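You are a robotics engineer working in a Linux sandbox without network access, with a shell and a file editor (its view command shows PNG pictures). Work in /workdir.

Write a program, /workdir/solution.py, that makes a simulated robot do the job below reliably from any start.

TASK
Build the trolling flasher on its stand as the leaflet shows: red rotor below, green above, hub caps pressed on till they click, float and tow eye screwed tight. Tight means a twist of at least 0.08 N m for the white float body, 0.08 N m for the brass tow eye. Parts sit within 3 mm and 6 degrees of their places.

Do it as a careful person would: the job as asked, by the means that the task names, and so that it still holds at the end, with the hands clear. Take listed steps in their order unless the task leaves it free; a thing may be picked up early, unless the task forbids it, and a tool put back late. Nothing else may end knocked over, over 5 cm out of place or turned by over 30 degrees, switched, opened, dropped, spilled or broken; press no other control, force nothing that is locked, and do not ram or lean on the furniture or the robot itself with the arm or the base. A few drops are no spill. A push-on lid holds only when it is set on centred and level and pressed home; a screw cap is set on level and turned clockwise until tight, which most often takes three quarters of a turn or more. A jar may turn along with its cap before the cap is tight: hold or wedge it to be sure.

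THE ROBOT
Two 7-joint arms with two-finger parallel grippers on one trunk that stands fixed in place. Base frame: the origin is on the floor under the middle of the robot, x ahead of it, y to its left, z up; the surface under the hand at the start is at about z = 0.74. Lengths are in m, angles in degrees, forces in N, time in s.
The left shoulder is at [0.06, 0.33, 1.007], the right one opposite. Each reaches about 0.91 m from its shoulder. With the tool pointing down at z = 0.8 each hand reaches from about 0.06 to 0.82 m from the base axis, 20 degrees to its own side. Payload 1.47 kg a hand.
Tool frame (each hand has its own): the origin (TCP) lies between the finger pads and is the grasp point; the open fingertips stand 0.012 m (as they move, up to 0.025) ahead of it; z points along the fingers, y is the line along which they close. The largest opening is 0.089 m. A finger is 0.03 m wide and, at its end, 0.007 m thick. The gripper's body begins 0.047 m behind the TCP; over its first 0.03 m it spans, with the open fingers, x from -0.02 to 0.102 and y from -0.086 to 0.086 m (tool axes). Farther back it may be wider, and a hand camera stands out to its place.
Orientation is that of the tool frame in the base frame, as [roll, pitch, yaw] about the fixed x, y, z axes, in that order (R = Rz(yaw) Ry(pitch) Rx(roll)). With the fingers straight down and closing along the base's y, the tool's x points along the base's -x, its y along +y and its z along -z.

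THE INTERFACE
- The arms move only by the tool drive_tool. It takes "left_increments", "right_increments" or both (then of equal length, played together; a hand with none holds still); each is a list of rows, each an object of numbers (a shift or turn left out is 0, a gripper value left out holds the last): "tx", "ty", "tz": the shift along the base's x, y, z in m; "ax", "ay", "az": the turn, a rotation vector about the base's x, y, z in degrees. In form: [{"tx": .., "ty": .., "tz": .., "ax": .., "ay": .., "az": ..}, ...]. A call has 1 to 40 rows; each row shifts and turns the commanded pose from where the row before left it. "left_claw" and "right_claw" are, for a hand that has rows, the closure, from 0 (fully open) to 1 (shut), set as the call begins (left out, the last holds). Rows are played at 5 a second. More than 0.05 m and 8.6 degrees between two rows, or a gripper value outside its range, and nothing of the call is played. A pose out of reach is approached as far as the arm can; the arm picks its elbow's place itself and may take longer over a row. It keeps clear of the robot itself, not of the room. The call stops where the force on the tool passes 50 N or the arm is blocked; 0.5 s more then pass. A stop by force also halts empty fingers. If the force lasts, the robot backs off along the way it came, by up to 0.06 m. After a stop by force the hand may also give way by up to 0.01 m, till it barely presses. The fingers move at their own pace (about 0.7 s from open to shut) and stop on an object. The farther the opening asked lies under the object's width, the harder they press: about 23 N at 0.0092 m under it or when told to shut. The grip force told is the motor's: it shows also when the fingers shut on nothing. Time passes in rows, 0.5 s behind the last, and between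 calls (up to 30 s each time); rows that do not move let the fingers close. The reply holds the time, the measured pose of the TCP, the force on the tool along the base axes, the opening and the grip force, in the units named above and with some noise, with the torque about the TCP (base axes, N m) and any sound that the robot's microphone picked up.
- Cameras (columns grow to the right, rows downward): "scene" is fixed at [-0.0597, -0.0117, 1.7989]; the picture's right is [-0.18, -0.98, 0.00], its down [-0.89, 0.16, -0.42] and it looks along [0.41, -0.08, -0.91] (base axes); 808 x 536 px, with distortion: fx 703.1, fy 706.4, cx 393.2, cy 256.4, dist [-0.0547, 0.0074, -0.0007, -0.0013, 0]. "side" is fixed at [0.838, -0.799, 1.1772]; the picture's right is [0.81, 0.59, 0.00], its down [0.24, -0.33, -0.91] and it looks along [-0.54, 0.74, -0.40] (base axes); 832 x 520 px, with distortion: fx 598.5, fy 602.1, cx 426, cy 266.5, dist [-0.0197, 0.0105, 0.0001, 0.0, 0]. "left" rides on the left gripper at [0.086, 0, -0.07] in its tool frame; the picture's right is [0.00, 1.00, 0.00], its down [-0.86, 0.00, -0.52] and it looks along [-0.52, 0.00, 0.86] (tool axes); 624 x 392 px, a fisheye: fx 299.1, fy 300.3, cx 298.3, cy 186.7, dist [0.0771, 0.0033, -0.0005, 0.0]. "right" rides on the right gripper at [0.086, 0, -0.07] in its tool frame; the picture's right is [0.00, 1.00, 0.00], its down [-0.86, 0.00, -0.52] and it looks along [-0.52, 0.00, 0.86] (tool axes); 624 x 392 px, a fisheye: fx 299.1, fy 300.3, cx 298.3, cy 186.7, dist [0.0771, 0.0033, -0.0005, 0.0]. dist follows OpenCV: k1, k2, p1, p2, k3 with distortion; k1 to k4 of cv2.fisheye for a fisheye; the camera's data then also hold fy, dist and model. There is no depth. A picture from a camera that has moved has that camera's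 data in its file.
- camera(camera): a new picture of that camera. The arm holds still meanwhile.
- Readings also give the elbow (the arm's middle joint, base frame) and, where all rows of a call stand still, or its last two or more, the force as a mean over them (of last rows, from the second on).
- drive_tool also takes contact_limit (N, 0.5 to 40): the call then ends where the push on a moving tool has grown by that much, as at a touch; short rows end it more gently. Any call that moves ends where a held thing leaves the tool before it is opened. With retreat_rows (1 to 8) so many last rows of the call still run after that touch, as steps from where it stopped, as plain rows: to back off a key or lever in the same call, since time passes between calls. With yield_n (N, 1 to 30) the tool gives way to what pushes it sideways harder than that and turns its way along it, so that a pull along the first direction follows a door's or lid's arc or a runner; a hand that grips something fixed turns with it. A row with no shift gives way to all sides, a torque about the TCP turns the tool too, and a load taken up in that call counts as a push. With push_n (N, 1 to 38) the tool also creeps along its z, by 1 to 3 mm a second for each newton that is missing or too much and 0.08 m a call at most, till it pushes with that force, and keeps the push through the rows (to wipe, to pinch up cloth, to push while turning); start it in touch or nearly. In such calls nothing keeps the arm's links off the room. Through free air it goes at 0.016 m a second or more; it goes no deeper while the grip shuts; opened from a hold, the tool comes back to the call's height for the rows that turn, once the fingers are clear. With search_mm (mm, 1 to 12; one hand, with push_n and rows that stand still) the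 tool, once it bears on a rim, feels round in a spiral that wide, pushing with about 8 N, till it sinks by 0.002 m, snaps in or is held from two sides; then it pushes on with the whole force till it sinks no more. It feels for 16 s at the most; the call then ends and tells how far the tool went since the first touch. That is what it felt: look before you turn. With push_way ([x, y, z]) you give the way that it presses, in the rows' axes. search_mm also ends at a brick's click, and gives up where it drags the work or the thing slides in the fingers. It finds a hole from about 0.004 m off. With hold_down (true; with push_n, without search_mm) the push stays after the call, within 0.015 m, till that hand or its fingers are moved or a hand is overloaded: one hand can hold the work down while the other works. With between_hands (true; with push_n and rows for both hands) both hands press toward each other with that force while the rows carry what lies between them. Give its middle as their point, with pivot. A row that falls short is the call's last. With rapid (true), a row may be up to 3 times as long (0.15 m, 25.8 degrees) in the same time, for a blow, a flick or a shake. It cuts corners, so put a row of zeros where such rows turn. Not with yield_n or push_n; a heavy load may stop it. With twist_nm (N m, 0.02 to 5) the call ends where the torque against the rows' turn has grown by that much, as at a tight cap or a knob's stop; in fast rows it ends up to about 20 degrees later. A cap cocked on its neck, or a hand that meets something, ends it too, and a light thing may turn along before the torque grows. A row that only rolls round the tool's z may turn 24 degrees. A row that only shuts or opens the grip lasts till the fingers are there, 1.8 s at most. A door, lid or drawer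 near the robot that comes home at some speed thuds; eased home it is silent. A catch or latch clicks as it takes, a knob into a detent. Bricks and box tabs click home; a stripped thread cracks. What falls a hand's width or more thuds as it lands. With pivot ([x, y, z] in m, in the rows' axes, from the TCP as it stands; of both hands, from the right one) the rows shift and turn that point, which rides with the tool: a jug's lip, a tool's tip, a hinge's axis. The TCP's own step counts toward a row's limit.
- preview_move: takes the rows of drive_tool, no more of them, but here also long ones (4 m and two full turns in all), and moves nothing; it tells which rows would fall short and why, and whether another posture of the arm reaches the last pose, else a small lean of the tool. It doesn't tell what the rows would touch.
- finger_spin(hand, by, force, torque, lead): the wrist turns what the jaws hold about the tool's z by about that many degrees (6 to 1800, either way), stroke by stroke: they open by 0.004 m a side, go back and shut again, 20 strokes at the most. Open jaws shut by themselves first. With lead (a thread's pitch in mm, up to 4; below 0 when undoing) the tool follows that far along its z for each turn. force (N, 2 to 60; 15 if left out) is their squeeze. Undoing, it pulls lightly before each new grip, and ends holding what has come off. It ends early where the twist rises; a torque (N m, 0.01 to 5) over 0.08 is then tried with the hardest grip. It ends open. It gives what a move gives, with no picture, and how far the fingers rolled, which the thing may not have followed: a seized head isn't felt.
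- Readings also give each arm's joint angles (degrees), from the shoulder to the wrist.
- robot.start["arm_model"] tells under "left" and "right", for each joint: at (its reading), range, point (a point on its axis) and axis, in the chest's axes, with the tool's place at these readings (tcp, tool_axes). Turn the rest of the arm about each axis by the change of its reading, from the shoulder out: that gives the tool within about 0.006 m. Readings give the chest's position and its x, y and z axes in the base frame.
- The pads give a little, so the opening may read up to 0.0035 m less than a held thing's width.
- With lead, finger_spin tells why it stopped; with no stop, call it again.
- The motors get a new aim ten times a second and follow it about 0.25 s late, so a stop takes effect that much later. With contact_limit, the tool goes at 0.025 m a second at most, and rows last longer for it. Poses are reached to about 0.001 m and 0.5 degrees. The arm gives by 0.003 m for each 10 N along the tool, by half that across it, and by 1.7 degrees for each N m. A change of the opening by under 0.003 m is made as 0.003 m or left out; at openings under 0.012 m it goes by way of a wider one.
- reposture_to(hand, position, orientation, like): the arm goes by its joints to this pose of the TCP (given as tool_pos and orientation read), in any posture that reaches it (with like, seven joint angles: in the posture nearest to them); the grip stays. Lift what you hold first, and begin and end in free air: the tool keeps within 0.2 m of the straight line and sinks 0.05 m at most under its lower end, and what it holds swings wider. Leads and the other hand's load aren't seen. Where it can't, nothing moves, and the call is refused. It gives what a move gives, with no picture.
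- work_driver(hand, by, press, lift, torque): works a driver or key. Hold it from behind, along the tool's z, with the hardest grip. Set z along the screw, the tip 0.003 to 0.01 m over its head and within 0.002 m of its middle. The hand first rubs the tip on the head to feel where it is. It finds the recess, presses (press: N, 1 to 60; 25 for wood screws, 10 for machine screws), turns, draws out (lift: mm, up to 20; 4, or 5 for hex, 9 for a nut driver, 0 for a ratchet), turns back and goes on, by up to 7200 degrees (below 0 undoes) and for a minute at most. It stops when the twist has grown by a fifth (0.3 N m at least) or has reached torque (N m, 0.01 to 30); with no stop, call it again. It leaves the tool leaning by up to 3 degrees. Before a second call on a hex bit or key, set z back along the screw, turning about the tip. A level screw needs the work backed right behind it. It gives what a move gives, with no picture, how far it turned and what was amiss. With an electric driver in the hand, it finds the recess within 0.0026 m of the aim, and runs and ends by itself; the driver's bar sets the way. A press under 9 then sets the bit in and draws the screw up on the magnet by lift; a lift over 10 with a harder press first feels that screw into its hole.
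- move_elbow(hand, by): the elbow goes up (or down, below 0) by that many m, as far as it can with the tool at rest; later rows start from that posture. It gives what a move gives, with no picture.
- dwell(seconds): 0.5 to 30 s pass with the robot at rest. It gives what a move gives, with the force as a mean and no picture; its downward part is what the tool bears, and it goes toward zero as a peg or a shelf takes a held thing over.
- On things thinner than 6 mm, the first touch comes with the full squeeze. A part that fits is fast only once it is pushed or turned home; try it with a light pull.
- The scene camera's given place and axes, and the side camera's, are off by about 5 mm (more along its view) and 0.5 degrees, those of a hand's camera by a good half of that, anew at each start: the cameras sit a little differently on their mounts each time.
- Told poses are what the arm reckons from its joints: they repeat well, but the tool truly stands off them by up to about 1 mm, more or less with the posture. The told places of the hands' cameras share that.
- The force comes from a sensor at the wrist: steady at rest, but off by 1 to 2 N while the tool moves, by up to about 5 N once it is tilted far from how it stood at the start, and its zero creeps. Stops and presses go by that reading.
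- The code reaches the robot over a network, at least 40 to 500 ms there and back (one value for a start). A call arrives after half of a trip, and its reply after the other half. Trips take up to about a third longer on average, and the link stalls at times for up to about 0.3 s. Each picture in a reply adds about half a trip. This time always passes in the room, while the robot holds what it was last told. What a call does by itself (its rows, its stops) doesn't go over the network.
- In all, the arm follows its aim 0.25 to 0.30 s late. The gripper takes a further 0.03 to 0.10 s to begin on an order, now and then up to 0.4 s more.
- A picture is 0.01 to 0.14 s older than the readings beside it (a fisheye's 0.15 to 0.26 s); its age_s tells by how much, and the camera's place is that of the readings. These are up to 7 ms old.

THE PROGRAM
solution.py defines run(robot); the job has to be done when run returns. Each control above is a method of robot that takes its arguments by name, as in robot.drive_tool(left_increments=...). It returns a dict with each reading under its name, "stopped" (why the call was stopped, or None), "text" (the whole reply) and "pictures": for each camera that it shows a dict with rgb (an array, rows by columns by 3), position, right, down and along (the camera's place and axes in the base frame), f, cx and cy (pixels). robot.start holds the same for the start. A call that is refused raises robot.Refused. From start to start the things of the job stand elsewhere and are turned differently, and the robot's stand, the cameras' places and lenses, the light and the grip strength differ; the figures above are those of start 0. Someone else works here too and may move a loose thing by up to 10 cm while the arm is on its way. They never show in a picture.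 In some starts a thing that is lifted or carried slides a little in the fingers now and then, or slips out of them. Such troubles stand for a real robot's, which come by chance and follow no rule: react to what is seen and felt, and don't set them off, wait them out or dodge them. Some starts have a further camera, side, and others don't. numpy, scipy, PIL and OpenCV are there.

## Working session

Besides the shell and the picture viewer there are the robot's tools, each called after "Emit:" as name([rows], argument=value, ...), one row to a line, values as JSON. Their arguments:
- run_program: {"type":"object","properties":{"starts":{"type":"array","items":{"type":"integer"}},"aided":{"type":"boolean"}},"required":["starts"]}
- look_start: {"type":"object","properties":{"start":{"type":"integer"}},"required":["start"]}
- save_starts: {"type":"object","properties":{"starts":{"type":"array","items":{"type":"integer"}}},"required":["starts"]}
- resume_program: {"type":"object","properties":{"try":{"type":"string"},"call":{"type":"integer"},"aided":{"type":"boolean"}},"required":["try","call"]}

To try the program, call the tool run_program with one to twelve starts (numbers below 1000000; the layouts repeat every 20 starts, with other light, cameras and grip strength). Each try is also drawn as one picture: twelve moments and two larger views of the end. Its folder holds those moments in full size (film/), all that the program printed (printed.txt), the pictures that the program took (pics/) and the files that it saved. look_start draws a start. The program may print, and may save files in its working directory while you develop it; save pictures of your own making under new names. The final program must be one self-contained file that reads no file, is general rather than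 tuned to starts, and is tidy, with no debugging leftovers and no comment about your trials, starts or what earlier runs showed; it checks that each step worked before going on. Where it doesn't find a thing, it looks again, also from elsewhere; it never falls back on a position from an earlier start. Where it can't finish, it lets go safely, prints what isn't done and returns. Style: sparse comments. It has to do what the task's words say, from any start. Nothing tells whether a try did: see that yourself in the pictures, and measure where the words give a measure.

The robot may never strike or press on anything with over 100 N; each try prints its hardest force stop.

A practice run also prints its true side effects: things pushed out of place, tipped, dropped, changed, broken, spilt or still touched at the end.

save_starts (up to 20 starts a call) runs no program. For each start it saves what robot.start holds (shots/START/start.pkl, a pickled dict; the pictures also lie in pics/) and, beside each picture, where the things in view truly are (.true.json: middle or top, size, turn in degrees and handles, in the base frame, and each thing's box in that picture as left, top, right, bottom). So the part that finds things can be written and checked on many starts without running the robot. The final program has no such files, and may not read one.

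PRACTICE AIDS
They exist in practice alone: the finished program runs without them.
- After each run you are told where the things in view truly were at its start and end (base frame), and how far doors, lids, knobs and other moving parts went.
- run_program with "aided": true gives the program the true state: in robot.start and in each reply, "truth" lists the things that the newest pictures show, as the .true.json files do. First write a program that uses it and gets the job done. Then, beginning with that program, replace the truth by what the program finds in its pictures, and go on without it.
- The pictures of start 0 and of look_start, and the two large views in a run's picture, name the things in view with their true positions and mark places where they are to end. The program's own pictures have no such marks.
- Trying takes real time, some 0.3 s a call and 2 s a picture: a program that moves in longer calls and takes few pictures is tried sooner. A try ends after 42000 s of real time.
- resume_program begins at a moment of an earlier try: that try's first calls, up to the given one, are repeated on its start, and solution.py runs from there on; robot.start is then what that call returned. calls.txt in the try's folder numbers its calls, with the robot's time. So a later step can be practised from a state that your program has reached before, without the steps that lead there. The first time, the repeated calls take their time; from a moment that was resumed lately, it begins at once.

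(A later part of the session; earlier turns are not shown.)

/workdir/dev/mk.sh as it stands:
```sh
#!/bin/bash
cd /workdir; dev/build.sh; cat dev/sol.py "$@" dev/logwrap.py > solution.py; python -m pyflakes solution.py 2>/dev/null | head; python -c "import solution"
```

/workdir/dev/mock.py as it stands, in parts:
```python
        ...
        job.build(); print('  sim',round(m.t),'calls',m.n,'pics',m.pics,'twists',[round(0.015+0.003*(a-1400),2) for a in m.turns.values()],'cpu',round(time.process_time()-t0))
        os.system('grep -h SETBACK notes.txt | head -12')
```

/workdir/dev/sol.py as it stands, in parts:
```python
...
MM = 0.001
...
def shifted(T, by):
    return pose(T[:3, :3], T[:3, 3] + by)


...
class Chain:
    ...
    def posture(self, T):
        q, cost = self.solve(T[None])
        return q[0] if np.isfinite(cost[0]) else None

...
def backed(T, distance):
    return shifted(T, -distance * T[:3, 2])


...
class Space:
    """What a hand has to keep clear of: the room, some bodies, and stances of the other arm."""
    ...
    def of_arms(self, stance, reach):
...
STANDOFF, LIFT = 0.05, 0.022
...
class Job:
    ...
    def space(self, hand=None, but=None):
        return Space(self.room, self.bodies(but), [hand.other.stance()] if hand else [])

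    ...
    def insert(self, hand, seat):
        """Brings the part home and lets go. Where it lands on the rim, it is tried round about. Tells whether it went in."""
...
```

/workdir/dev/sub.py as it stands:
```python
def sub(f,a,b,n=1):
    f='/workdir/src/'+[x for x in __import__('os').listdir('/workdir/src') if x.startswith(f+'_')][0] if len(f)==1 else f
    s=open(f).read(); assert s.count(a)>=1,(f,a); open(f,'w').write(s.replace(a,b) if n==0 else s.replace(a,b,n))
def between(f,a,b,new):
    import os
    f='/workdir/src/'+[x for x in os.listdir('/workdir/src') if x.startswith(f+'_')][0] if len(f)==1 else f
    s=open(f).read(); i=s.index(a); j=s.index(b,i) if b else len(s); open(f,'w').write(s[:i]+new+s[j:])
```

```bash
cd /workdir && grep -n -B8 -A12 "does not reach" tmp/mock2/notes.txt | cut -c1-220 | head -50; echo; awk -F'[[ ]' '$2>=140 && $2<=185' tmp/mock7/notes.txt | cut -c1-220; cat src/g_room.py
```

```text
[141 t203 c24] ======== step 5 red vane ['right']
[145 t210 c24] sight [ 0.02 0.2 -0.09] [0.2 0.09 0.1 ] apart [-0.22 0.12 -0.02] 0.99 0.77
[145 t210 c24] grip right [ 0.06 0.05 -0.66] [ 0.18 0.13 -0.16] judge 0.99 0.78 opening 12.11
[148 t211 c24] before descent [-0.1 0.53 13.88] entry 10.0 lean 20.32 -0.02
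[149 t214 c24] stopped right touch row's line [-0.08 0.08 -0.4 ] [0.01 0. 0.02]
[149 t214 c24] down [-0.1 0.53 0.11] [-0.08 0.08 -0.4 ]
[151 t216 c25] on tower red vane [0. 0.56 0.21] [ 0.26 0.05 -0.02] 0.98 0.83
[151 t216 c25] ======== step 6 red vane []
[156 t221 c26] examined red vane free 1094.14 moved [0.03 0.07 0.09] tilt 55.25 55.28 0.99 0.81
[156 t221 c26] no plan
[156 t221 c26] plan 14.14 left width 15.13 q 13.12 lean 0.0 move rough
[156 t221 c26] making way for left
[159 t227 c26] last look [-0.01 -0.02 0.09] 0.15 0.99 0.84
[162 t232 c26] at grasp [-0.07 0.35 0.16] [ 0.16 0.17 -0.16] gape 3.5
[163 t233 c26] shut 8.06 of 15.13 [-0.09 0.28 -0.07] 0
[167 t244 c27] put down [0.44 0.46 0.75] up [0. 0. 1.] drop 1.0 [-0.45 -0. -0.78]
[169 t246 c27] SETBACK Setback the red vane had to be moved into the open
[169 t246 c27] ======== step 6 red vane []
[171 t249 c27] making way for left
[171 t249 c27] by way of the park left
[175 t258 c29] examined red vane free 0 moved [-1.64 1.75 5.38] tilt 0.0 12.19 0.0 0.04
[175 t258 c29] SETBACK Lost the red vane is not where it was
[175 t258 c29] ======== step 6 red vane []
[179 t264 c32] examined red vane free 1142.23 moved [-0.02 0.08 -0.03] tilt 55.42 55.32 1.0 0.83
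[179 t264 c32] no plan
[179 t264 c32] plan 2.75 left width 23.0 q 2.16 lean 0.0 move rough
[181 t268 c32] last look [0. 0.01 0.25] 0.09 1.0 0.87
[184 t272 c33] at grasp [-0.18 -0.15 -0.3 ] [0.1 0.13 0.49] gape 4.5
[185 t274 c33] shut 23.1 of 23.0 [ 0.12 -0.03 -0.35] 0
# ---------------------------------------------------------------- the room

class Ground:
    """The table seen from above, as several pictures show it together."""

    CELL, CORNER, SIZE = 0.004, np.array([0.1, -0.8]), (225, 425)

    def __init__(self, views):
        self.xy = np.moveaxis(np.indices(self.SIZE), 0, -1) * self.CELL + self.CORNER
        points = np.dstack([self.xy, np.full(self.SIZE, TABLE + 0.008)]).reshape(-1, 3)
        seen = np.zeros((len(points), 3), np.float32)
        for view in views:
            uv = view.project(points).round().astype(int)
            ok = ((uv >= 0) & (uv < view.size)).all(1)
            if view.fisheye:
                ok &= np.linalg.norm(points - view.eye, axis=1) < 0.55
            seen[ok] += view.share(np.array([MAT, WOOD, GREY]), (uv[ok, 1:], uv[ok, :1]))
        mat, wood, grey = np.moveaxis(seen.reshape(*self.SIZE, 3), -1, 0)
        self.wood = (wood > 0.5) & (wood > mat)
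        self.mat = (mat > 0.5) & (mat > 0.15 * grey) & ~self.wood
        self.grey = (grey > 0.5) & ~self.mat & ~self.wood

    @classmethod
    def cells(cls, points):
        i = np.clip(((points[..., :2] - cls.CORNER) / cls.CELL + 0.5).astype(int), 0, np.array(cls.SIZE) - 1)
        return i[..., 0], i[..., 1]

    def local(self, T):
        return np.moveaxis((self.xy - T[:2, 3]) @ T[:2, :2], -1, 0)

    def match(self, inside, outside, x, y, yaws):
        """Best pose of a rectangle that is filled with one thing and bordered by another, and how well it fits."""
        half = int((math.hypot(max(np.abs(x)), y) + 0.03) / self.CELL)
        grid = np.moveaxis(np.mgrid[-half:half + 1, -half:half + 1], 0, -1) * self.CELL
        best = (-1, None)
        for yaw in yaws:
            a, b = np.moveaxis(grid @ turn(Z * yaw)[:2, :2], -1, 0)
            out = np.maximum(np.maximum(x[0] - a, a - x[1]), np.abs(b) - y)
            fit = 0
            for image, kernel in ((inside, (out < 0) & (out > -0.04)), (outside, (out > 0) & (out < 0.02) & (a < x[2]))):
                fit = fit + cv2.filter2D(image.astype(np.float32), -1, kernel / kernel.sum() / 2,
                                         borderType=cv2.BORDER_CONSTANT)
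            i = np.unravel_index(fit.argmax(), fit.shape)
            if fit[i] > best[0]:
                best = (fit[i], pose(turn(Z * yaw), [*self.xy[i], TABLE]))
        return best

    def trays(self):
        found, wood = [], self.wood.copy()
        for _ in range(2):
            fit, T = self.match(wood, self.mat, (-0.115, 0.115, 1), 0.13, range(-42, 43, 6))
            a, b = self.local(T)
            wood[(np.abs(a) < 0.14) & (np.abs(b) < 0.15)] = False
            if fit > 0.55:
                found.append(T)
        return sorted(found, key=lambda T: -T[1, 3])

    def stand(self):
        fit, T = self.match(self.grey, self.mat | self.wood, (-0.06, 0.06, 1), 0.06, range(0, 90, 6))
        return T if fit > 0.7 else None

    def heights(self):
        """Height map of the tall things round the work: leaflet, bin and wall."""
        clear = cv2.morphologyEx((self.mat | self.wood).astype(np.uint8), cv2.MORPH_OPEN, np.ones((4, 4)))
        clear = cv2.morphologyEx(clear, cv2.MORPH_CLOSE, np.ones((38, 38)), borderValue=0)
        middle = np.median(self.xy[self.wood & (self.xy[..., 0] < 0.75)][:, 0])
        height = np.where((cv2.dilate(1 - clear, np.ones((7, 7))) > 0) & (self.xy[..., 0] > middle), 0.12, 0)
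        fit, leaflet = self.match(self.grey & (self.xy[..., 0] > middle), self.mat, (0, 0.06, 0.02), 0.21,
                                  range(-24, 25, 2))
        a, b = self.local(leaflet)
        zone = (a > -0.03) & (a < 0.3) & (np.abs(b) < 0.26)
        height[zone] = np.where(np.abs(b) < 0.225, np.clip((a + 0.006) * 1.73, 0, 0.29), 0)[zone]
        left = self.xy[0, np.flatnonzero(clear.sum(0) > 10).max(), 1]
        height[self.xy[..., 1] > left + 0.01] = 2
        clear[(a > -0.005) & (np.abs(b) < 0.225)] = 0
        return TABLE + height, clear > 0


def fit_flat(shape, T, views, turns):
    """Fits a thing that stands on the table, trying each of the turns that its outline leaves open."""
    near, fits = views_of(T[:3, 3], views, 6), []
    for a in turns:
        S, offsets = refine(shape, T @ pose(turn(Z * a)), near, (6, 4, 3, 2), (8, 8, 0.02, 0.01, 0.01, 8), play=0.7)
        fits.append((judge(shape, S, near, offsets)[3], pose(turn(Z * heading(S[:3, 0])), [*S[:2, 3], TABLE])))
    return max(fits, key=lambda fit: fit[0])


class Room:
    """The table with the trays and the stand that parts lie on, and the tall things round it."""

    LEVELS = TABLE + np.array([0, 12, 24]) * MM

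    def __init__(self, ground):
        self.heights, self.open = ground.heights()
        self.trays, self.stand = [], None

    def fit_trays(self, places, views):
        fits = [[fit_flat(shape, T, views, (0, 180)) for shape in (TRAY, KEEL_TRAY)] for T in places]
        gains = [holder[0] - plain[0] for plain, holder in fits]
        self.trays = [(KEEL_TRAY, fit[1][1]) if gain == max(gains) else (TRAY, fit[0][1]) for fit, gain in zip(fits, gains)]

    @property
    def fixtures(self):
        return self.trays + ([] if self.stand is None else [(STAND, self.stand)])

    def allows(self, points):
        return self.open[Ground.cells(points)]

    def above(self, points):
        """Roughly how far the points are from the table and the tall things."""
        height = self.heights[Ground.cells(points)]
        return (points[..., 2] - height) * np.where(height > TABLE, 0.5, 1)

    def support(self, points):
        """How far the points are from what parts lie on."""
        flat = points.reshape(-1, 3)
        d = flat[:, 2] - TABLE
        for shape, T in self.fixtures if d.min() < 0.06 else ():
            local = apply(inv(T), flat)
            near = (np.abs(local - shape.middle) < shape.half + 0.025).all(1)
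            if near.any():
                far = shape.distance(local[near])
                if shape in SLOT_PLACES and far.min() < 0:
                    far[(far < 0) & (SLOT.distance(apply(inv(SLOT_PLACES[shape]), local[near])) < 0)] = 0
                d[near] = np.minimum(d[near], far)
        return d.reshape(points.shape[:-1])

    def distance(self, points):
        return np.minimum(self.above(points), self.support(points))

    def seats(self, kind):
        """Poses in which a part stands in a socket."""
        if kind.sort == 'vane':
            return [T @ seat @ pose(turn(Z * a)) for _, T in self.trays for seat in RACK_SEATS for a in (0, 90, 180, 270)]
        return [T @ KEEL_SEAT for shape, T in self.trays if shape is KEEL_TRAY and kind.sort == 'keel']
```

```bash
cd /workdir && grep -n "does not reach" tmp/mock2/notes.txt | head -1; awk '{split($1,a,"["); if (a[2]+0>=205 && a[2]+0<=250) print}' tmp/mock2/notes.txt | cut -c1-200; echo; awk '{split($1,a,"["); if (a[2]+0>=145 && a[2]+0<=178) print}' tmp/mock7/notes.txt | cut -c1-200; cat dev/aims.py | head -40
```

```text
[205 t283 c109] shut 4.74 of 5 [-0.43 -0.15 -0.36] 0
[207 t285 c109] ======== step 8 float ['left']
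[210 t291 c109] viewpoint out of reach
[210 t291 c110] viewpoint out of reach
[212 t295 c111] sight [-0.12 0.03 -0.03] [-0.23 -0.51 -0.06] apart [ 1.46 0.62 -0.59] 0.99 0.69
[212 t295 c111] grip left [ 0.19 -0.05 -0.26] [ 0.01 -0.06 0. ] judge 0.94 0.85 opening 4.74
[215 t298 c111] before descent [-0.17 -0.08 10.45] entry 6.3 lean 0.61 -0.1
[216 t299 c111] stopped left touch row's line [-0.07 0.18 0.11] [ 0. -0. 0.]
[216 t299 c111] down [-0.18 -0.09 4.07] [-0.07 0.18 0.11]
[219 t306 c111] pulled 90.0 -1.62
[224 t318 c111] stroke 3.7 90.0 -0.02 [0.21 0.11 3.23] 4.73 [575. 38.36 938.06]
[228 t329 c111] stroke 3.2 90.0 0.01 [-0.11 0.26 3.24] 5.06 [575. 38.36 938.06]
[232 t340 c112] stroke 2.7 90.0 0.0 [ 0.19 -0.19 2.77] 4.74 [575. 38.36 938.06]
[236 t352 c112] stroke 2.2 90.0 -0.01 [0.18 0.26 3.2 ] 5.06 [575. 38.36 938.06]
[240 t363 c112] stroke 1.7 90.0 0.0 [-0.03 0.09 3.18] 4.74 [575. 38.36 938.06]
[244 t374 c112] stroke 1.2 90.0 0.02 [-0.23 0.09 3.01] 5.06 [575. 38.36 938.06]
[248 t386 c112] stroke 0.7 90.0 -0.03 [-0.3 0.09 2.95] 4.74 [575. 38.36 938.06]

[145 t210 c24] sight [ 0.02 0.2 -0.09] [0.2 0.09 0.1 ] apart [-0.22 0.12 -0.02] 0.99 0.77
[145 t210 c24] grip right [ 0.06 0.05 -0.66] [ 0.18 0.13 -0.16] judge 0.99 0.78 opening 12.11
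[148 t211 c24] before descent [-0.1 0.53 13.88] entry 10.0 lean 20.32 -0.02
[149 t214 c24] stopped right touch row's line [-0.08 0.08 -0.4 ] [0.01 0. 0.02]
[149 t214 c24] down [-0.1 0.53 0.11] [-0.08 0.08 -0.4 ]
[151 t216 c25] on tower red vane [0. 0.56 0.21] [ 0.26 0.05 -0.02] 0.98 0.83
[151 t216 c25] ======== step 6 red vane []
[156 t221 c26] examined red vane free 1094.14 moved [0.03 0.07 0.09] tilt 55.25 55.28 0.99 0.81
[156 t221 c26] no plan
[156 t221 c26] plan 14.14 left width 15.13 q 13.12 lean 0.0 move rough
[156 t221 c26] making way for left
[159 t227 c26] last look [-0.01 -0.02 0.09] 0.15 0.99 0.84
[162 t232 c26] at grasp [-0.07 0.35 0.16] [ 0.16 0.17 -0.16] gape 3.5
[163 t233 c26] shut 8.06 of 15.13 [-0.09 0.28 -0.07] 0
[167 t244 c27] put down [0.44 0.46 0.75] up [0. 0. 1.] drop 1.0 [-0.45 -0. -0.78]
[169 t246 c27] SETBACK Setback the red vane had to be moved into the open
[169 t246 c27] ======== step 6 red vane []
[171 t249 c27] making way for left
[171 t249 c27] by way of the park left
[175 t258 c29] examined red vane free 0 moved [-1.64 1.75 5.38] tilt 0.0 12.19 0.0 0.04
[175 t258 c29] SETBACK Lost the red vane is not where it was
[175 t258 c29] ======== step 6 red vane []
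import sys,re; sys.path[:0]=['/workdir/dev','/workdir']
from util import *
import sol
OLD=[16,48,60,72,72,72,72,84,94,138,150,162,162,162,162,174,184,196]
NAMES={'keel':'keel','bead':'bead','red hub':'red rotor','green hub':'green rotor','red vane':'red leaf','green vane':'green leaf','red cap':'red hub cap','green cap':'green hub cap'}
MID={'keel':(0,0,43.5),'bead':(0,0,6),'hub':(0,0,12),'cap':(0,0,5.2),'vane':(37.25,0,1.8)}
class Fake:
    Refused=Exception
def job_at(R,n):
    """A Job in the state of the last checkpoint before call n, with that call's readings."""
    rb=Fake(); rb.start=R.L[0][2]; job=Job(rb); st=R.state(n)
    job.room=job.tower.room=st['room']; job.loose,job.tower.parts=st['loose'],st['parts']; job.__dict__.update(st.get('extra',{}))
    if isinstance(job.offered,bool): job.offered=None
    if R.dir.split('/')[-1]<'013':
        for k,p in enumerate(job.tower.parts): p.T=shifted(p.T,Z*(STEPS[k][1]-OLD[k])*MM)
    for h in job.hands: h.__dict__.update(st['hands'][h.name]); h.read(R.reading(n))
    for h in job.hands: h.sent=h.told
    return job
def mockjob(w,n):
    rb=Fake(); rb.start=pickle.load(open(f'/workdir/shots/{w}/start.pkl','rb')); job=Job(rb); st=load_state(f'/workdir/tmp/mock{w}/state_{n:04d}.pkl')
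    job.room=job.tower.room=st['room']; job.loose,job.tower.parts=st['loose'],st['parts']; job.__dict__.update(st['extra'])
    for h in job.hands: h.__dict__.update(st['hands'][h.name])
    return job
def feed(R,job,ns):
    """Makes the hands' next looks return the pictures of these calls."""
    q={}
    for n in ns: q[R.L[n][1]['camera']]=n
    def camera(camera): return {'pictures':{camera:withrgb(R.L[q[camera]][2]['pictures'][camera])}}
    job.rig.robot.camera=camera
    for h in job.hands: h.read(R.reading(ns[0])); h.sent=h.told
def episodes(name):
    """Lists of the calls at which the aims of one set_on ended."""
    out=[]; prev=''
    for l in open(f'/workdir/runs/{name}/notes.txt'):
        m=re.match(r'\[(\d+) .*?\] (\S+)',l)
        if not m: continue
        if m[2].startswith('====='): out.append([])
        if m[2]=='grip' and prev=='sight': out[-1].append(int(m[1]))
        if m[2] not in('slid?','spun?'): prev=m[2]
    return [e for e in out if e]
```

```bash
cd /workdir && awk '{split($1,a,"["); if (a[2]+0>=176 && a[2]+0<=250) print}' tmp/mock7/notes.txt | cut -c1-200; cat dev/devtools.py
```

```text
[179 t264 c32] examined red vane free 1142.23 moved [-0.02 0.08 -0.03] tilt 55.42 55.32 1.0 0.83
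[179 t264 c32] no plan
[179 t264 c32] plan 2.75 left width 23.0 q 2.16 lean 0.0 move rough
[181 t268 c32] last look [0. 0.01 0.25] 0.09 1.0 0.87
[184 t272 c33] at grasp [-0.18 -0.15 -0.3 ] [0.1 0.13 0.49] gape 4.5
[185 t274 c33] shut 23.1 of 23.0 [ 0.12 -0.03 -0.35] 0
[189 t284 c33] stopped left touch row's line [ 0.31 -0.01 -0.2 ] [-0.01 0.01 0.01]
[189 t284 c33] put down [0.4 0.47 0.75] up [ 0.27 -0.78 0.57] drop 1.0 [-0.02 0.58 -0.5 ]
[191 t286 c33] SETBACK Setback the red vane had to be moved into the open
[191 t286 c33] ======== step 6 red vane []
[194 t291 c35] examined red vane free 1443.6 moved [ 0.05 -0.06 -0.45] tilt 55.32 55.45 0.99 0.9
[194 t291 c35] plan 4.49 left width 12 q 1.68 lean 51.22 set model
[196 t294 c35] last look [ 0.08 -0.16 0.04] 0.06 0.99 0.89
[199 t299 c35] at grasp [ 0.09 -0. -0.6 ] [ 0.19 -0.12 0.01] gape 2.5
[200 t300 c35] shut 12.11 of 12 [0.28 0.01 0.01] 0
[201 t301 c35] ======== step 6 red vane ['left']
[205 t307 c36] viewpoint out of reach
[206 t309 c36] sight [-0.01 0.05 -0.07] [0.35 0.06 0.29] apart [-0.81 0.64 -0.19] 0.98 0.78
[206 t309 c37] grip left [-0.09 -0.04 0.6 ] [-0.03 -0.07 -0.06] judge 0.98 0.8 opening 12.11
[209 t311 c37] before descent [-0.18 -0.58 14.26] entry 10.0 lean 30.27 -0.27
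[210 t313 c37] stopped left touch row's line [ 0.34 -0.29 -0.15] [-0. 0.01 -0.01]
[210 t313 c37] down [-0.18 -0.58 0.27] [ 0.34 -0.29 -0.15]
[212 t315 c37] on tower red vane [ 0.03 -0.53 0.27] [ 0.19 -0.11 0.03] 0.99 0.75
[212 t315 c37] ======== step 7 red cap []
[218 t323 c38] examined red cap flat 1682.81 moved [-0.3 0.12 -0.2 ] tilt 0.21 0.3 1.0 0.74
[218 t323 c39] plan 2.23 left width 17.4 q 1.89 lean 0.3 set model
[220 t325 c39] last look [ 0.01 0.01 -0.33] 0.01 1.0 0.82
[223 t329 c39] at grasp [-0.17 0.03 0.03] [-0.34 0.14 0.06] gape 4.5
[224 t331 c39] shut 17.48 of 17.4 [ 0. 0.02 -0. ] 0
[225 t331 c39] ======== step 7 red cap ['left']
[227 t336 c40] sight [-0.19 -0.02 -0.34] [ 0.26 0.1 -0.19] apart [-0.2 -0.17 0.33] 0.99 0.78
[227 t336 c40] grip left [ 0.29 0.07 -0.33] [ 0.22 -0.13 0. ] judge 0.99 0.78 opening 17.48
[230 t337 c40] before descent [-0.77 0.03 22.39] entry 18.5 lean 0.53 0.19
[231 t341 c40] stopped left touch row's line [-0.09 0. 0.05] [0. 0.01 0.02]
[231 t341 c40] down [-0.77 0.02 0.11] [-0.09 0. 0.05]
[232 t341 c40] stopped left touch row's line [-0.31 0.04 -0.07] [ 0. -0.01 -0.02]
[232 t341 c40] pressed 22 [421.88 -17.96 852.54]
[233 t342 c40] heard snap
[233 t342 c40] stopped left touch row's line [ 0.11 0.06 -0.16] [-0. -0.01 -0. ]
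[233 t342 c40] pressed 31 [421.88 -17.95 852.54] snap
[235 t345 c41] on tower red cap [-0.72 -0.07 0.02] [-0.13 0.06 2.36] 1.0 0.73
[235 t345 c41] ======== step 8 float []
[240 t350 c42] examined float free 1334.4 moved [-0.07 -0.01 -0.11] tilt 89.81 89.8 0.97 0.93
[240 t350 c43] plan 3.07 right width 5 q 0.32 lean 0.38 pass model
[242 t353 c43] last look [-0.02 0.12 -0.05] 0.02 0.95 0.92
[245 t357 c43] at grasp [-0.07 -0.05 0.07] [-0.02 -0.29 -0.05] gape 2.5
[246 t358 c43] shut 4.8 of 5 [-0.15 -0.35 0.29] 0
[247 t359 c43] ======== step 8 float ['right']
[247 t359 c43] hand over 0.63 width 5 q 0.63 at [ 0.39 -0.31 0.81]


# ---- development only
import pickle as _pickle, time as _time, traceback as _tb, os as _os
_state = {'n': 0, 'time': 0, 'file': None, 'shown': 0}
_NAMED = {**{'kind ' + n: k for n, k in KINDS.items()}, **{'shape ' + n: k.shape for n, k in KINDS.items()},
          'STAND': STAND, 'TRAY': TRAY, 'KEEL_TRAY': KEEL_TRAY}


class _P(_pickle.Pickler):
    def persistent_id(self, o):
        if isinstance(o, (Kind, Shape)):
            return next((n for n, x in _NAMED.items() if x is o), None)


class _U(_pickle.Unpickler):
    def persistent_load(self, n):
        return _NAMED[n]

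    def find_class(self, module, name):
        return globals()[name] if name in ('Thing', 'Room') else super().find_class(module, name)


def _plain(o):
    if isinstance(o, (Thing, Room)): return ('@' + type(o).__name__, _plain(o.__dict__))
    if isinstance(o, dict): return {k: _plain(v) for k, v in o.items()}
    if isinstance(o, (list, tuple)): return type(o)(_plain(v) for v in o)
    return o


def _rich(o):
    if isinstance(o, tuple) and len(o) == 2 and isinstance(o[0], str) and o[0].startswith('@'):
        x = object.__new__(globals()[o[0][1:]]); x.__dict__.update(_rich(o[1])); return x
    if isinstance(o, dict): return {k: _rich(v) for k, v in o.items()}
    if isinstance(o, (list, tuple)): return type(o)(_rich(v) for v in o)
    return o


def save_state(f, o):
    with open(f, 'wb') as h: _P(h).dump(_plain(o))


def load_state(f):
    with open(f, 'rb') as h: return _rich(_U(h).load())


def note(*what):
    with np.printoptions(precision=2, suppress=True, linewidth=200):
        text = f"[{_state['n']} t{_state['time']:.0f} c{_time.process_time():.0f}] " + ' '.join(str(round(float(w), 2) if isinstance(w, (float, np.floating)) else w) for w in what)
    text = text.replace('np.float64', '')
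    text = __import__('re').sub(r'(\.\d\d)\d+', r'\1', text)
    text = ' '.join(text.split(' ')) if '\n' in text else ' '.join(text.split())
    if _state['file']:
        with open(_state['file'], 'a') as f: print(text, file=f)
    elif _os.environ.get('NOTES'): print(text)


def _crop(c, T, half, n, items, gamma=0.75):
    a = unit(T - c.eye); up = Z if abs(a[2]) < 0.97 else -c.T[:3, 1]; r = unit(np.cross(a, up)); d = np.cross(a, r)
    g = np.linspace(-half, half, n); A, B = np.meshgrid(g, g)
    uv = c.project(T + A.reshape(-1, 1) * r + B.reshape(-1, 1) * d).reshape(n, n, 2).astype(np.float32)
    im = (255 * (cv2.remap(c.rgb, uv[..., 0], uv[..., 1], cv2.INTER_CUBIC) / 255.) ** gamma).astype(np.uint8)
    for k, (shape, S) in enumerate(items):
        o = Outline(c, shape, S); P = apply(S, o.points) - c.eye; P = P * (norm(T - c.eye) / (P @ a))[:, None] + c.eye - T
        for p in P:
            x, y = (p @ r + half) / (2 * half) * (n - 1), (p @ d + half) / (2 * half) * (n - 1)
            cv2.circle(im, (int(x * 16), int(y * 16)), 10, [(0, 255, 255), (255, 255, 0), (255, 255, 255)][k % 3], -1, cv2.LINE_AA, 4)
    return im


def show(name, views, items, centre, half=0.04, n=300):
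    if not _state['file']: return
    im = np.hstack([_crop(v, centre, half, n, items) for v in views])
    cv2.putText(im, f"{_state['n']} {name}", (2, 12), 0, 0.45, (255, 255, 255))
    _state['shown'] += 1
    cv2.imwrite(f"show_{_state['n']:04d}_{_state['shown']:03d}_{name.replace(' ', '_')}.jpg", im[..., ::-1], [cv2.IMWRITE_JPEG_QUALITY, 92])


def checkpoint(job):
    note('======== step', len(job.tower.parts), job.tower.complete or job.tower.wanted.name, [h.name for h in job.hands if h.held])
    if _state['file']:
        save_state(f"state_{_state['n']:04d}.pkl", dict(room=job.room, loose=job.loose, parts=job.tower.parts, surveys=job.surveys, extra={k: getattr(job, k) for k in ('surveyed', 'setbacks', 'misses', 'fastened', 'offered', 'undone', 'unseen', 'slack', 'since')},
                   hands={h.name: {k: getattr(h, k) for k in ('mount', 'cast', 'bias', 'held', 'grip', 'width', 'sets', 'told', 'q', 'opening', 'sent', 'tried')} for h in job.hands}))


def resumed(make, robot):
    if not robot.start.get('time', 1) or not _os.path.exists('/workdir/tmp/resume.txt'):
        return make(robot)
    import glob
    name, n = open('/workdir/tmp/resume.txt').read().split()
    now, robot.start = robot.start, _pickle.load(open(f'/workdir/shots/{int(name.split("start")[1].split("_")[0]) % 20}/start.pkl', 'rb'))
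    with open(f'/workdir/runs/{name}/log.pkl', 'rb') as f:
        first = _pickle.load(f)[2]
    if 'arm_model' in first: robot.start = first
    job, state = make(robot), load_state(f'/workdir/runs/{name}/state_{int(n):04d}.pkl')
    job.room = job.tower.room = state['room']
    job.loose, job.tower.parts, job.surveys = state['loose'], state['parts'], state['surveys']
    job.__dict__.update(state.get('extra', {'surveyed': True}))
    for h in job.hands: h.__dict__.update({'sent': state['hands'][h.name]['told'], **state['hands'][h.name]})
    job.rig.call('dwell', seconds=0.5)
    return job
```

```bash
cd /workdir && grep -B7 -A14 -m1 "does not reach" tmp/mock8/notes.txt | cut -c1-200; sed -i "s/os.system('grep -h SETBACK notes.txt | head -12')/sys.stdout.flush(); os.system('grep -h SETBACK notes.txt | head -12')/" dev/mock.py
```

```text
[218 t307 c123] examined float free 1396.14 moved [ 0.05 -0.13 -0.2 ] tilt 98.92 98.91 0.97 0.92
[218 t307 c124] plan 3.67 right width 5 q 0.31 lean 6.33 pass model
[220 t311 c124] last look [-0.06 0.19 0.1 ] 0.02 0.98 0.93
[223 t316 c124] at grasp [-0.06 0.44 -0.3 ] [ 0.05 -0.06 -0.27] gape 4.5
[224 t317 c124] shut 4.72 of 5 [ 0.13 -0.17 0.23] 0
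[225 t318 c124] ======== step 8 float ['right']
[225 t318 c124] hand over 0.51 width 5 q 0.4 at [ 0.47 -0.2 0.83]
[228 t323 c124] SETBACK Setback the left arm does not reach
[228 t323 c124] ======== step 8 float ['right']
[228 t323 c124] hand over 0.51 width 5 q 0.4 at [ 0.47 -0.2 0.83]
[229 t324 c125] SETBACK Setback the left arm does not reach
[229 t324 c125] ======== step 8 float ['right']
[229 t324 c125] hand over 0.51 width 5 q 0.4 at [ 0.47 -0.2 0.83]
[230 t325 c125] SETBACK Setback the left arm does not reach
[232 t329 c125] stopped right touch row's line [-0.11 -0.27 0.3 ] [-0. -0. -0.01]
[232 t329 c125] put down [ 0.51 -0.37 0.77] up [-0.97 -0. -0.26] drop 1.0 [ 0.34 0.28 -0.84]
[234 t332 c125] ======== step 8 float []
[237 t336 c127] examined float free 1597.58 moved [ 0.12 0.05 -0.16] tilt 105.0 104.93 0.97 0.94
[237 t336 c127] plan 2.85 right width 5 q 0.31 lean 6.26 pass model
[239 t339 c128] last look [ 0.04 -0.07 0.05] 0.03 0.97 0.93
[242 t344 c128] at grasp [0.4 0.31 0.69] [ 0.12 -0.06 0.02] gape 4.5
[243 t345 c128] shut 4.75 of 5 [-0.1 -0.07 -0.16] 0
```

```bash
cd /workdir && cat > tmp/ed.py <<'EOF'
import sys
sys.path.insert(0,'/workdir/dev')
from sub import sub,between
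sub('h', """    def balls(self, q):
""", """    def goes_on(self, q, T):
        \"\"\"Whether rows take the arm from this posture to a pose nearby.\"\"\"
        there = self.posture(T)
        return there is not None and np.abs(there - q).max() < 45

    def balls(self, q):
""")
sub('j', """        before = self.hand.chain.posture(shifted(T, STANDOFF * way)) if near > 0.7 * MM else None
        if before is not None and np.abs(before - q).max() < 45:
""", """        if near > 0.7 * MM and self.hand.chain.goes_on(q, shifted(T, 1.1 * STANDOFF * way)):
""")
sub('j', """                and Space(space.room, [], [held]).of_arms(stances[2], 0.01) > 0.005):
""", """                and Space(space.room, [], [held]).of_arms(stances[2], 0.01) > 0.005
                and giver.chain.goes_on(qa[i], backed(places[i] @ own, 1.2 * STANDOFF))
                and taker.chain.goes_on(qb[i], backed(places[i] @ G, 1.2 * STANDOFF))):
""")
EOF
python tmp/ed.py && dev/mk.sh && export OMP_NUM_THREADS=1 && (python dev/mock.py 8 > tmp/mo_a.txt 2>&1 &  python dev/mock.py 3 > tmp/mo_b.txt 2>&1; wait); cat tmp/mo_a.txt tmp/mo_b.txt | cut -c1-200; cp -r src tmp/src_c9; ls tmp/resume.txt
```

```text
start 8 The flasher is built.
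  sim 957 calls 608 pics 144 twists [np.float64(0.14), np.float64(0.13)] cpu 89
[450 t681 c69] SETBACK Setback the green vane had to be moved into the open
start 3 The flasher is built.
  sim 957 calls 614 pics 142 twists [np.float64(0.11), np.float64(0.13)] cpu 95
[377 t571 c62] SETBACK Blocked the right hand has no free way
[385 t582 c64] SETBACK Blocked the right hand has no free way
[530 t784 c88] SETBACK Setback the eye had to be moved into the openls: cannot access 'tmp/resume.txt': No such file or directory
```

```bash
cd /workdir && export OMP_NUM_THREADS=1 && cat > tmp/bg.sh <<'EOF'
#!/bin/bash
cd /workdir; export OMP_NUM_THREADS=1
for w in $(seq 0 19); do nice -n 19 timeout 900 python dev/mock.py $w; done > tmp/all_plain.txt 2>&1
for w in $(seq 0 19); do SLIP=0.02 SLIDE=0.03 MOVE=0.01 SEED=1 nice -n 19 timeout 1200 python dev/mock.py $w; cp tmp/mock$w/notes.txt tmp/tr_notes$w.txt; done > tmp/all_trouble.txt 2>&1
EOF
chmod +x tmp/bg.sh; nohup tmp/bg.sh > /dev/null 2>&1 &
```

```text
(no output)
```

Emit:
run_program(starts=[101,102,108])

```text
start 101: the program ran to its end; ended at 1238 s after 659 calls; force stops 0; side effects: none; picture: runs/014_start101/film.png
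truly, at the start (base frame, m): rigging stand middle [0.407, 0.09, 0.756], turned 78.0 degrees; yellow keel weight middle [0.331, 0.247, 0.783], turned -171.0 degrees; pink spacer bead middle [0.282, 0.552, 0.746], turned 120.0 degrees; pink spacer bead middle [0.325, 0.205, 0.746], turned 16.0 degrees; pink spacer bead middle [0.294, -0.033, 0.758], turned -170.0 degrees; red rotor hub middle [0.34, 0.478, 0.764], turned -90.0 degrees; red leaf vane middle [0.484, 0.547, 0.752], turned 54.0 degrees; red leaf vane middle [0.456, 0.421, 0.766], turned 0.0 degrees; red leaf vane middle [0.359, 0.56, 0.75], turned 145.0 degrees; red leaf vane middle [0.403, 0.246, 0.752], turned -83.0 degrees; green rotor hub middle [0.359, -0.276, 0.764], turned -40.0 degrees; green leaf vane middle [0.457, -0.057, 0.766], turned 0.0 degrees; green leaf vane middle [0.243, -0.31, 0.75], turned -89.0 degrees; green leaf vane middle [0.384, -0.159, 0.762], turned -45.0 degrees; green leaf vane middle [0.457, -0.243, 0.766], turned 0.0 degrees; red hub cap middle [0.34, 0.404, 0.757], turned -90.0 degrees
truly, at the end (base frame, m): rigging stand middle [0.407, 0.09, 0.756], turned 78.0 degrees; yellow keel weight middle [0.407, 0.09, 0.799], turned -104.0 degrees; pink spacer bead middle [0.407, 0.089, 0.794], turned 129.0 degrees; pink spacer bead middle [0.407, 0.09, 0.887], turned 30.0 degrees; pink spacer bead middle [0.407, 0.09, 0.934], turned -112.0 degrees; red rotor hub middle [0.407, 0.09, 0.812], turned -100.0 degrees; red leaf vane middle [0.417, 0.142, 0.814], turned 80.0 degrees; red leaf vane middle [0.46, 0.08, 0.814], turned -11.0 degrees; red leaf vane middle [0.355, 0.099, 0.814], turned 170.0 degrees; red leaf vane middle [0.398, 0.036, 0.814], turned -100.0 degrees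; green rotor hub middle [0.407, 0.089, 0.905], turned -7.0 degrees; green leaf vane middle [0.46, 0.083, 0.907], turned -7.0 degrees; green leaf vane middle [0.413, 0.143, 0.907], turned 84.0 degrees; green leaf vane middle [0.4, 0.036, 0.907], turned -97.0 degrees; green leaf vane middle [0.353, 0.096, 0.907], turned 173.0 degrees; red hub cap middle [0.407, 0.09, 0.83], turned -51.0 degrees
The flasher is built.
cpu 134 calls 659 MB 377

start 102: the program ran to its end; ended at 1052 s after 615 calls; force stops 0; side effects: none; picture: runs/014_start102/film.png
truly, at the start (base frame, m): rigging stand middle [0.574, 0.037, 0.756], turned 75.0 degrees; yellow keel weight middle [0.522, 0.16, 0.783], turned 129.0 degrees; pink spacer bead middle [0.393, 0.284, 0.746], turned 179.0 degrees; pink spacer bead middle [0.458, 0.093, 0.746], turned -159.0 degrees; pink spacer bead middle [0.476, -0.104, 0.758], turned -7.0 degrees; red rotor hub middle [0.49, 0.485, 0.76], turned 110.0 degrees; red leaf vane middle [0.606, 0.433, 0.766], turned 0.0 degrees; red leaf vane middle [0.606, 0.371, 0.766], turned 0.0 degrees; red leaf vane middle [0.606, 0.309, 0.766], turned 0.0 degrees; red leaf vane middle [0.522, 0.258, 0.77], turned 89.0 degrees; green rotor hub middle [0.468, -0.219, 0.764], turned -5.0 degrees; green leaf vane middle [0.607, -0.107, 0.766], turned 0.0 degrees; green leaf vane middle [0.556, -0.247, 0.772], turned 4.0 degrees; green leaf vane middle [0.674, -0.263, 0.752], turned 24.0 degrees; green leaf vane middle [0.522, -0.306, 0.764], turned -8.0 degrees; red hub cap middle [0.49, 0.354, 0.757], turned -90.0 degrees
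truly, at the end (base frame, m): rigging stand middle [0.574, 0.037, 0.756], turned 75.0 degrees; yellow keel weight middle [0.574, 0.037, 0.799], turned 73.0 degrees; pink spacer bead middle [0.574, 0.037, 0.794], turned 84.0 degrees; pink spacer bead middle [0.574, 0.037, 0.887], turned -180.0 degrees; pink spacer bead middle [0.574, 0.037, 0.934], turned -101.0 degrees; red rotor hub middle [0.574, 0.037, 0.812], turned -12.0 degrees; red leaf vane middle [0.584, 0.089, 0.814], turned 78.0 degrees; red leaf vane middle [0.626, 0.025, 0.814], turned -12.0 degrees; red leaf vane middle [0.562, -0.016, 0.814], turned -102.0 degrees; red leaf vane middle [0.521, 0.047, 0.814], turned 168.0 degrees; green rotor hub middle [0.574, 0.037, 0.905], turned -15.0 degrees; green leaf vane middle [0.561, -0.016, 0.907], turned -104.0 degrees; green leaf vane middle [0.523, 0.05, 0.907], turned 165.0 degrees; green leaf vane middle [0.588, 0.088, 0.907], turned 75.0 degrees; green leaf vane middle [0.626, 0.022, 0.906], turned -15.0 degrees; red hub cap middle [0.574, 0.037, 0.83], turned -144.0 degrees
The flasher is built.
cpu 118 calls 615 MB 308

start 108: the program ran to its end; ended at 1510 s after 715 calls; force stops 0; side effects: none; picture: runs/014_start108/film.png
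truly, at the start (base frame, m): rigging stand middle [0.447, 0.083, 0.756], turned 87.0 degrees; yellow keel weight middle [0.46, 0.31, 0.797], turned -90.0 degrees; pink spacer bead middle [0.496, 0.36, 0.758], turned -113.0 degrees; pink spacer bead middle [0.412, 0.186, 0.746], turned 147.0 degrees; pink spacer bead middle [0.344, -0.058, 0.746], turned 134.0 degrees; red rotor hub middle [0.39, 0.547, 0.758], turned 53.0 degrees; red leaf vane middle [0.355, 0.411, 0.752], turned -140.0 degrees; red leaf vane middle [0.556, 0.421, 0.766], turned 0.0 degrees; red leaf vane middle [0.54, 0.304, 0.771], turned 161.0 degrees; red leaf vane middle [0.558, 0.204, 0.75], turned -38.0 degrees; green rotor hub middle [0.359, -0.29, 0.759], turned 145.0 degrees; green leaf vane middle [0.54, -0.043, 0.762], turned 121.0 degrees; green leaf vane middle [0.521, -0.282, 0.761], turned -138.0 degrees; green leaf vane middle [0.557, -0.181, 0.766], turned 0.0 degrees; green leaf vane middle [0.346, -0.192, 0.75], turned 88.0 degrees; red hub cap middle [0.44, 0.404, 0.757], turned -90.0 degrees
truly, at the end (base frame, m): rigging stand middle [0.447, 0.083, 0.756], turned 87.0 degrees; yellow keel weight middle [0.447, 0.083, 0.799], turned 85.0 degrees; pink spacer bead middle [0.448, 0.083, 0.934], turned 164.0 degrees; pink spacer bead middle [0.447, 0.082, 0.887], turned 4.0 degrees; pink spacer bead middle [0.447, 0.083, 0.794], turned -171.0 degrees; red rotor hub middle [0.447, 0.083, 0.812], turned 177.0 degrees; red leaf vane middle [0.451, 0.137, 0.814], turned 86.0 degrees; red leaf vane middle [0.501, 0.08, 0.814], turned -3.0 degrees; red leaf vane middle [0.445, 0.03, 0.814], turned -92.0 degrees; red leaf vane middle [0.393, 0.086, 0.814], turned 177.0 degrees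; green rotor hub middle [0.448, 0.083, 0.905], turned 78.0 degrees; green leaf vane middle [0.458, 0.135, 0.907], turned 79.0 degrees; green leaf vane middle [0.395, 0.094, 0.907], turned 168.0 degrees; green leaf vane middle [0.437, 0.03, 0.907], turned -102.0 degrees; green leaf vane middle [0.5, 0.071, 0.906], turned -12.0 degrees; red hub cap middle [0.447, 0.083, 0.83], turned 111.0 degrees
The flasher is built.
cpu 127 calls 715 MB 343
```

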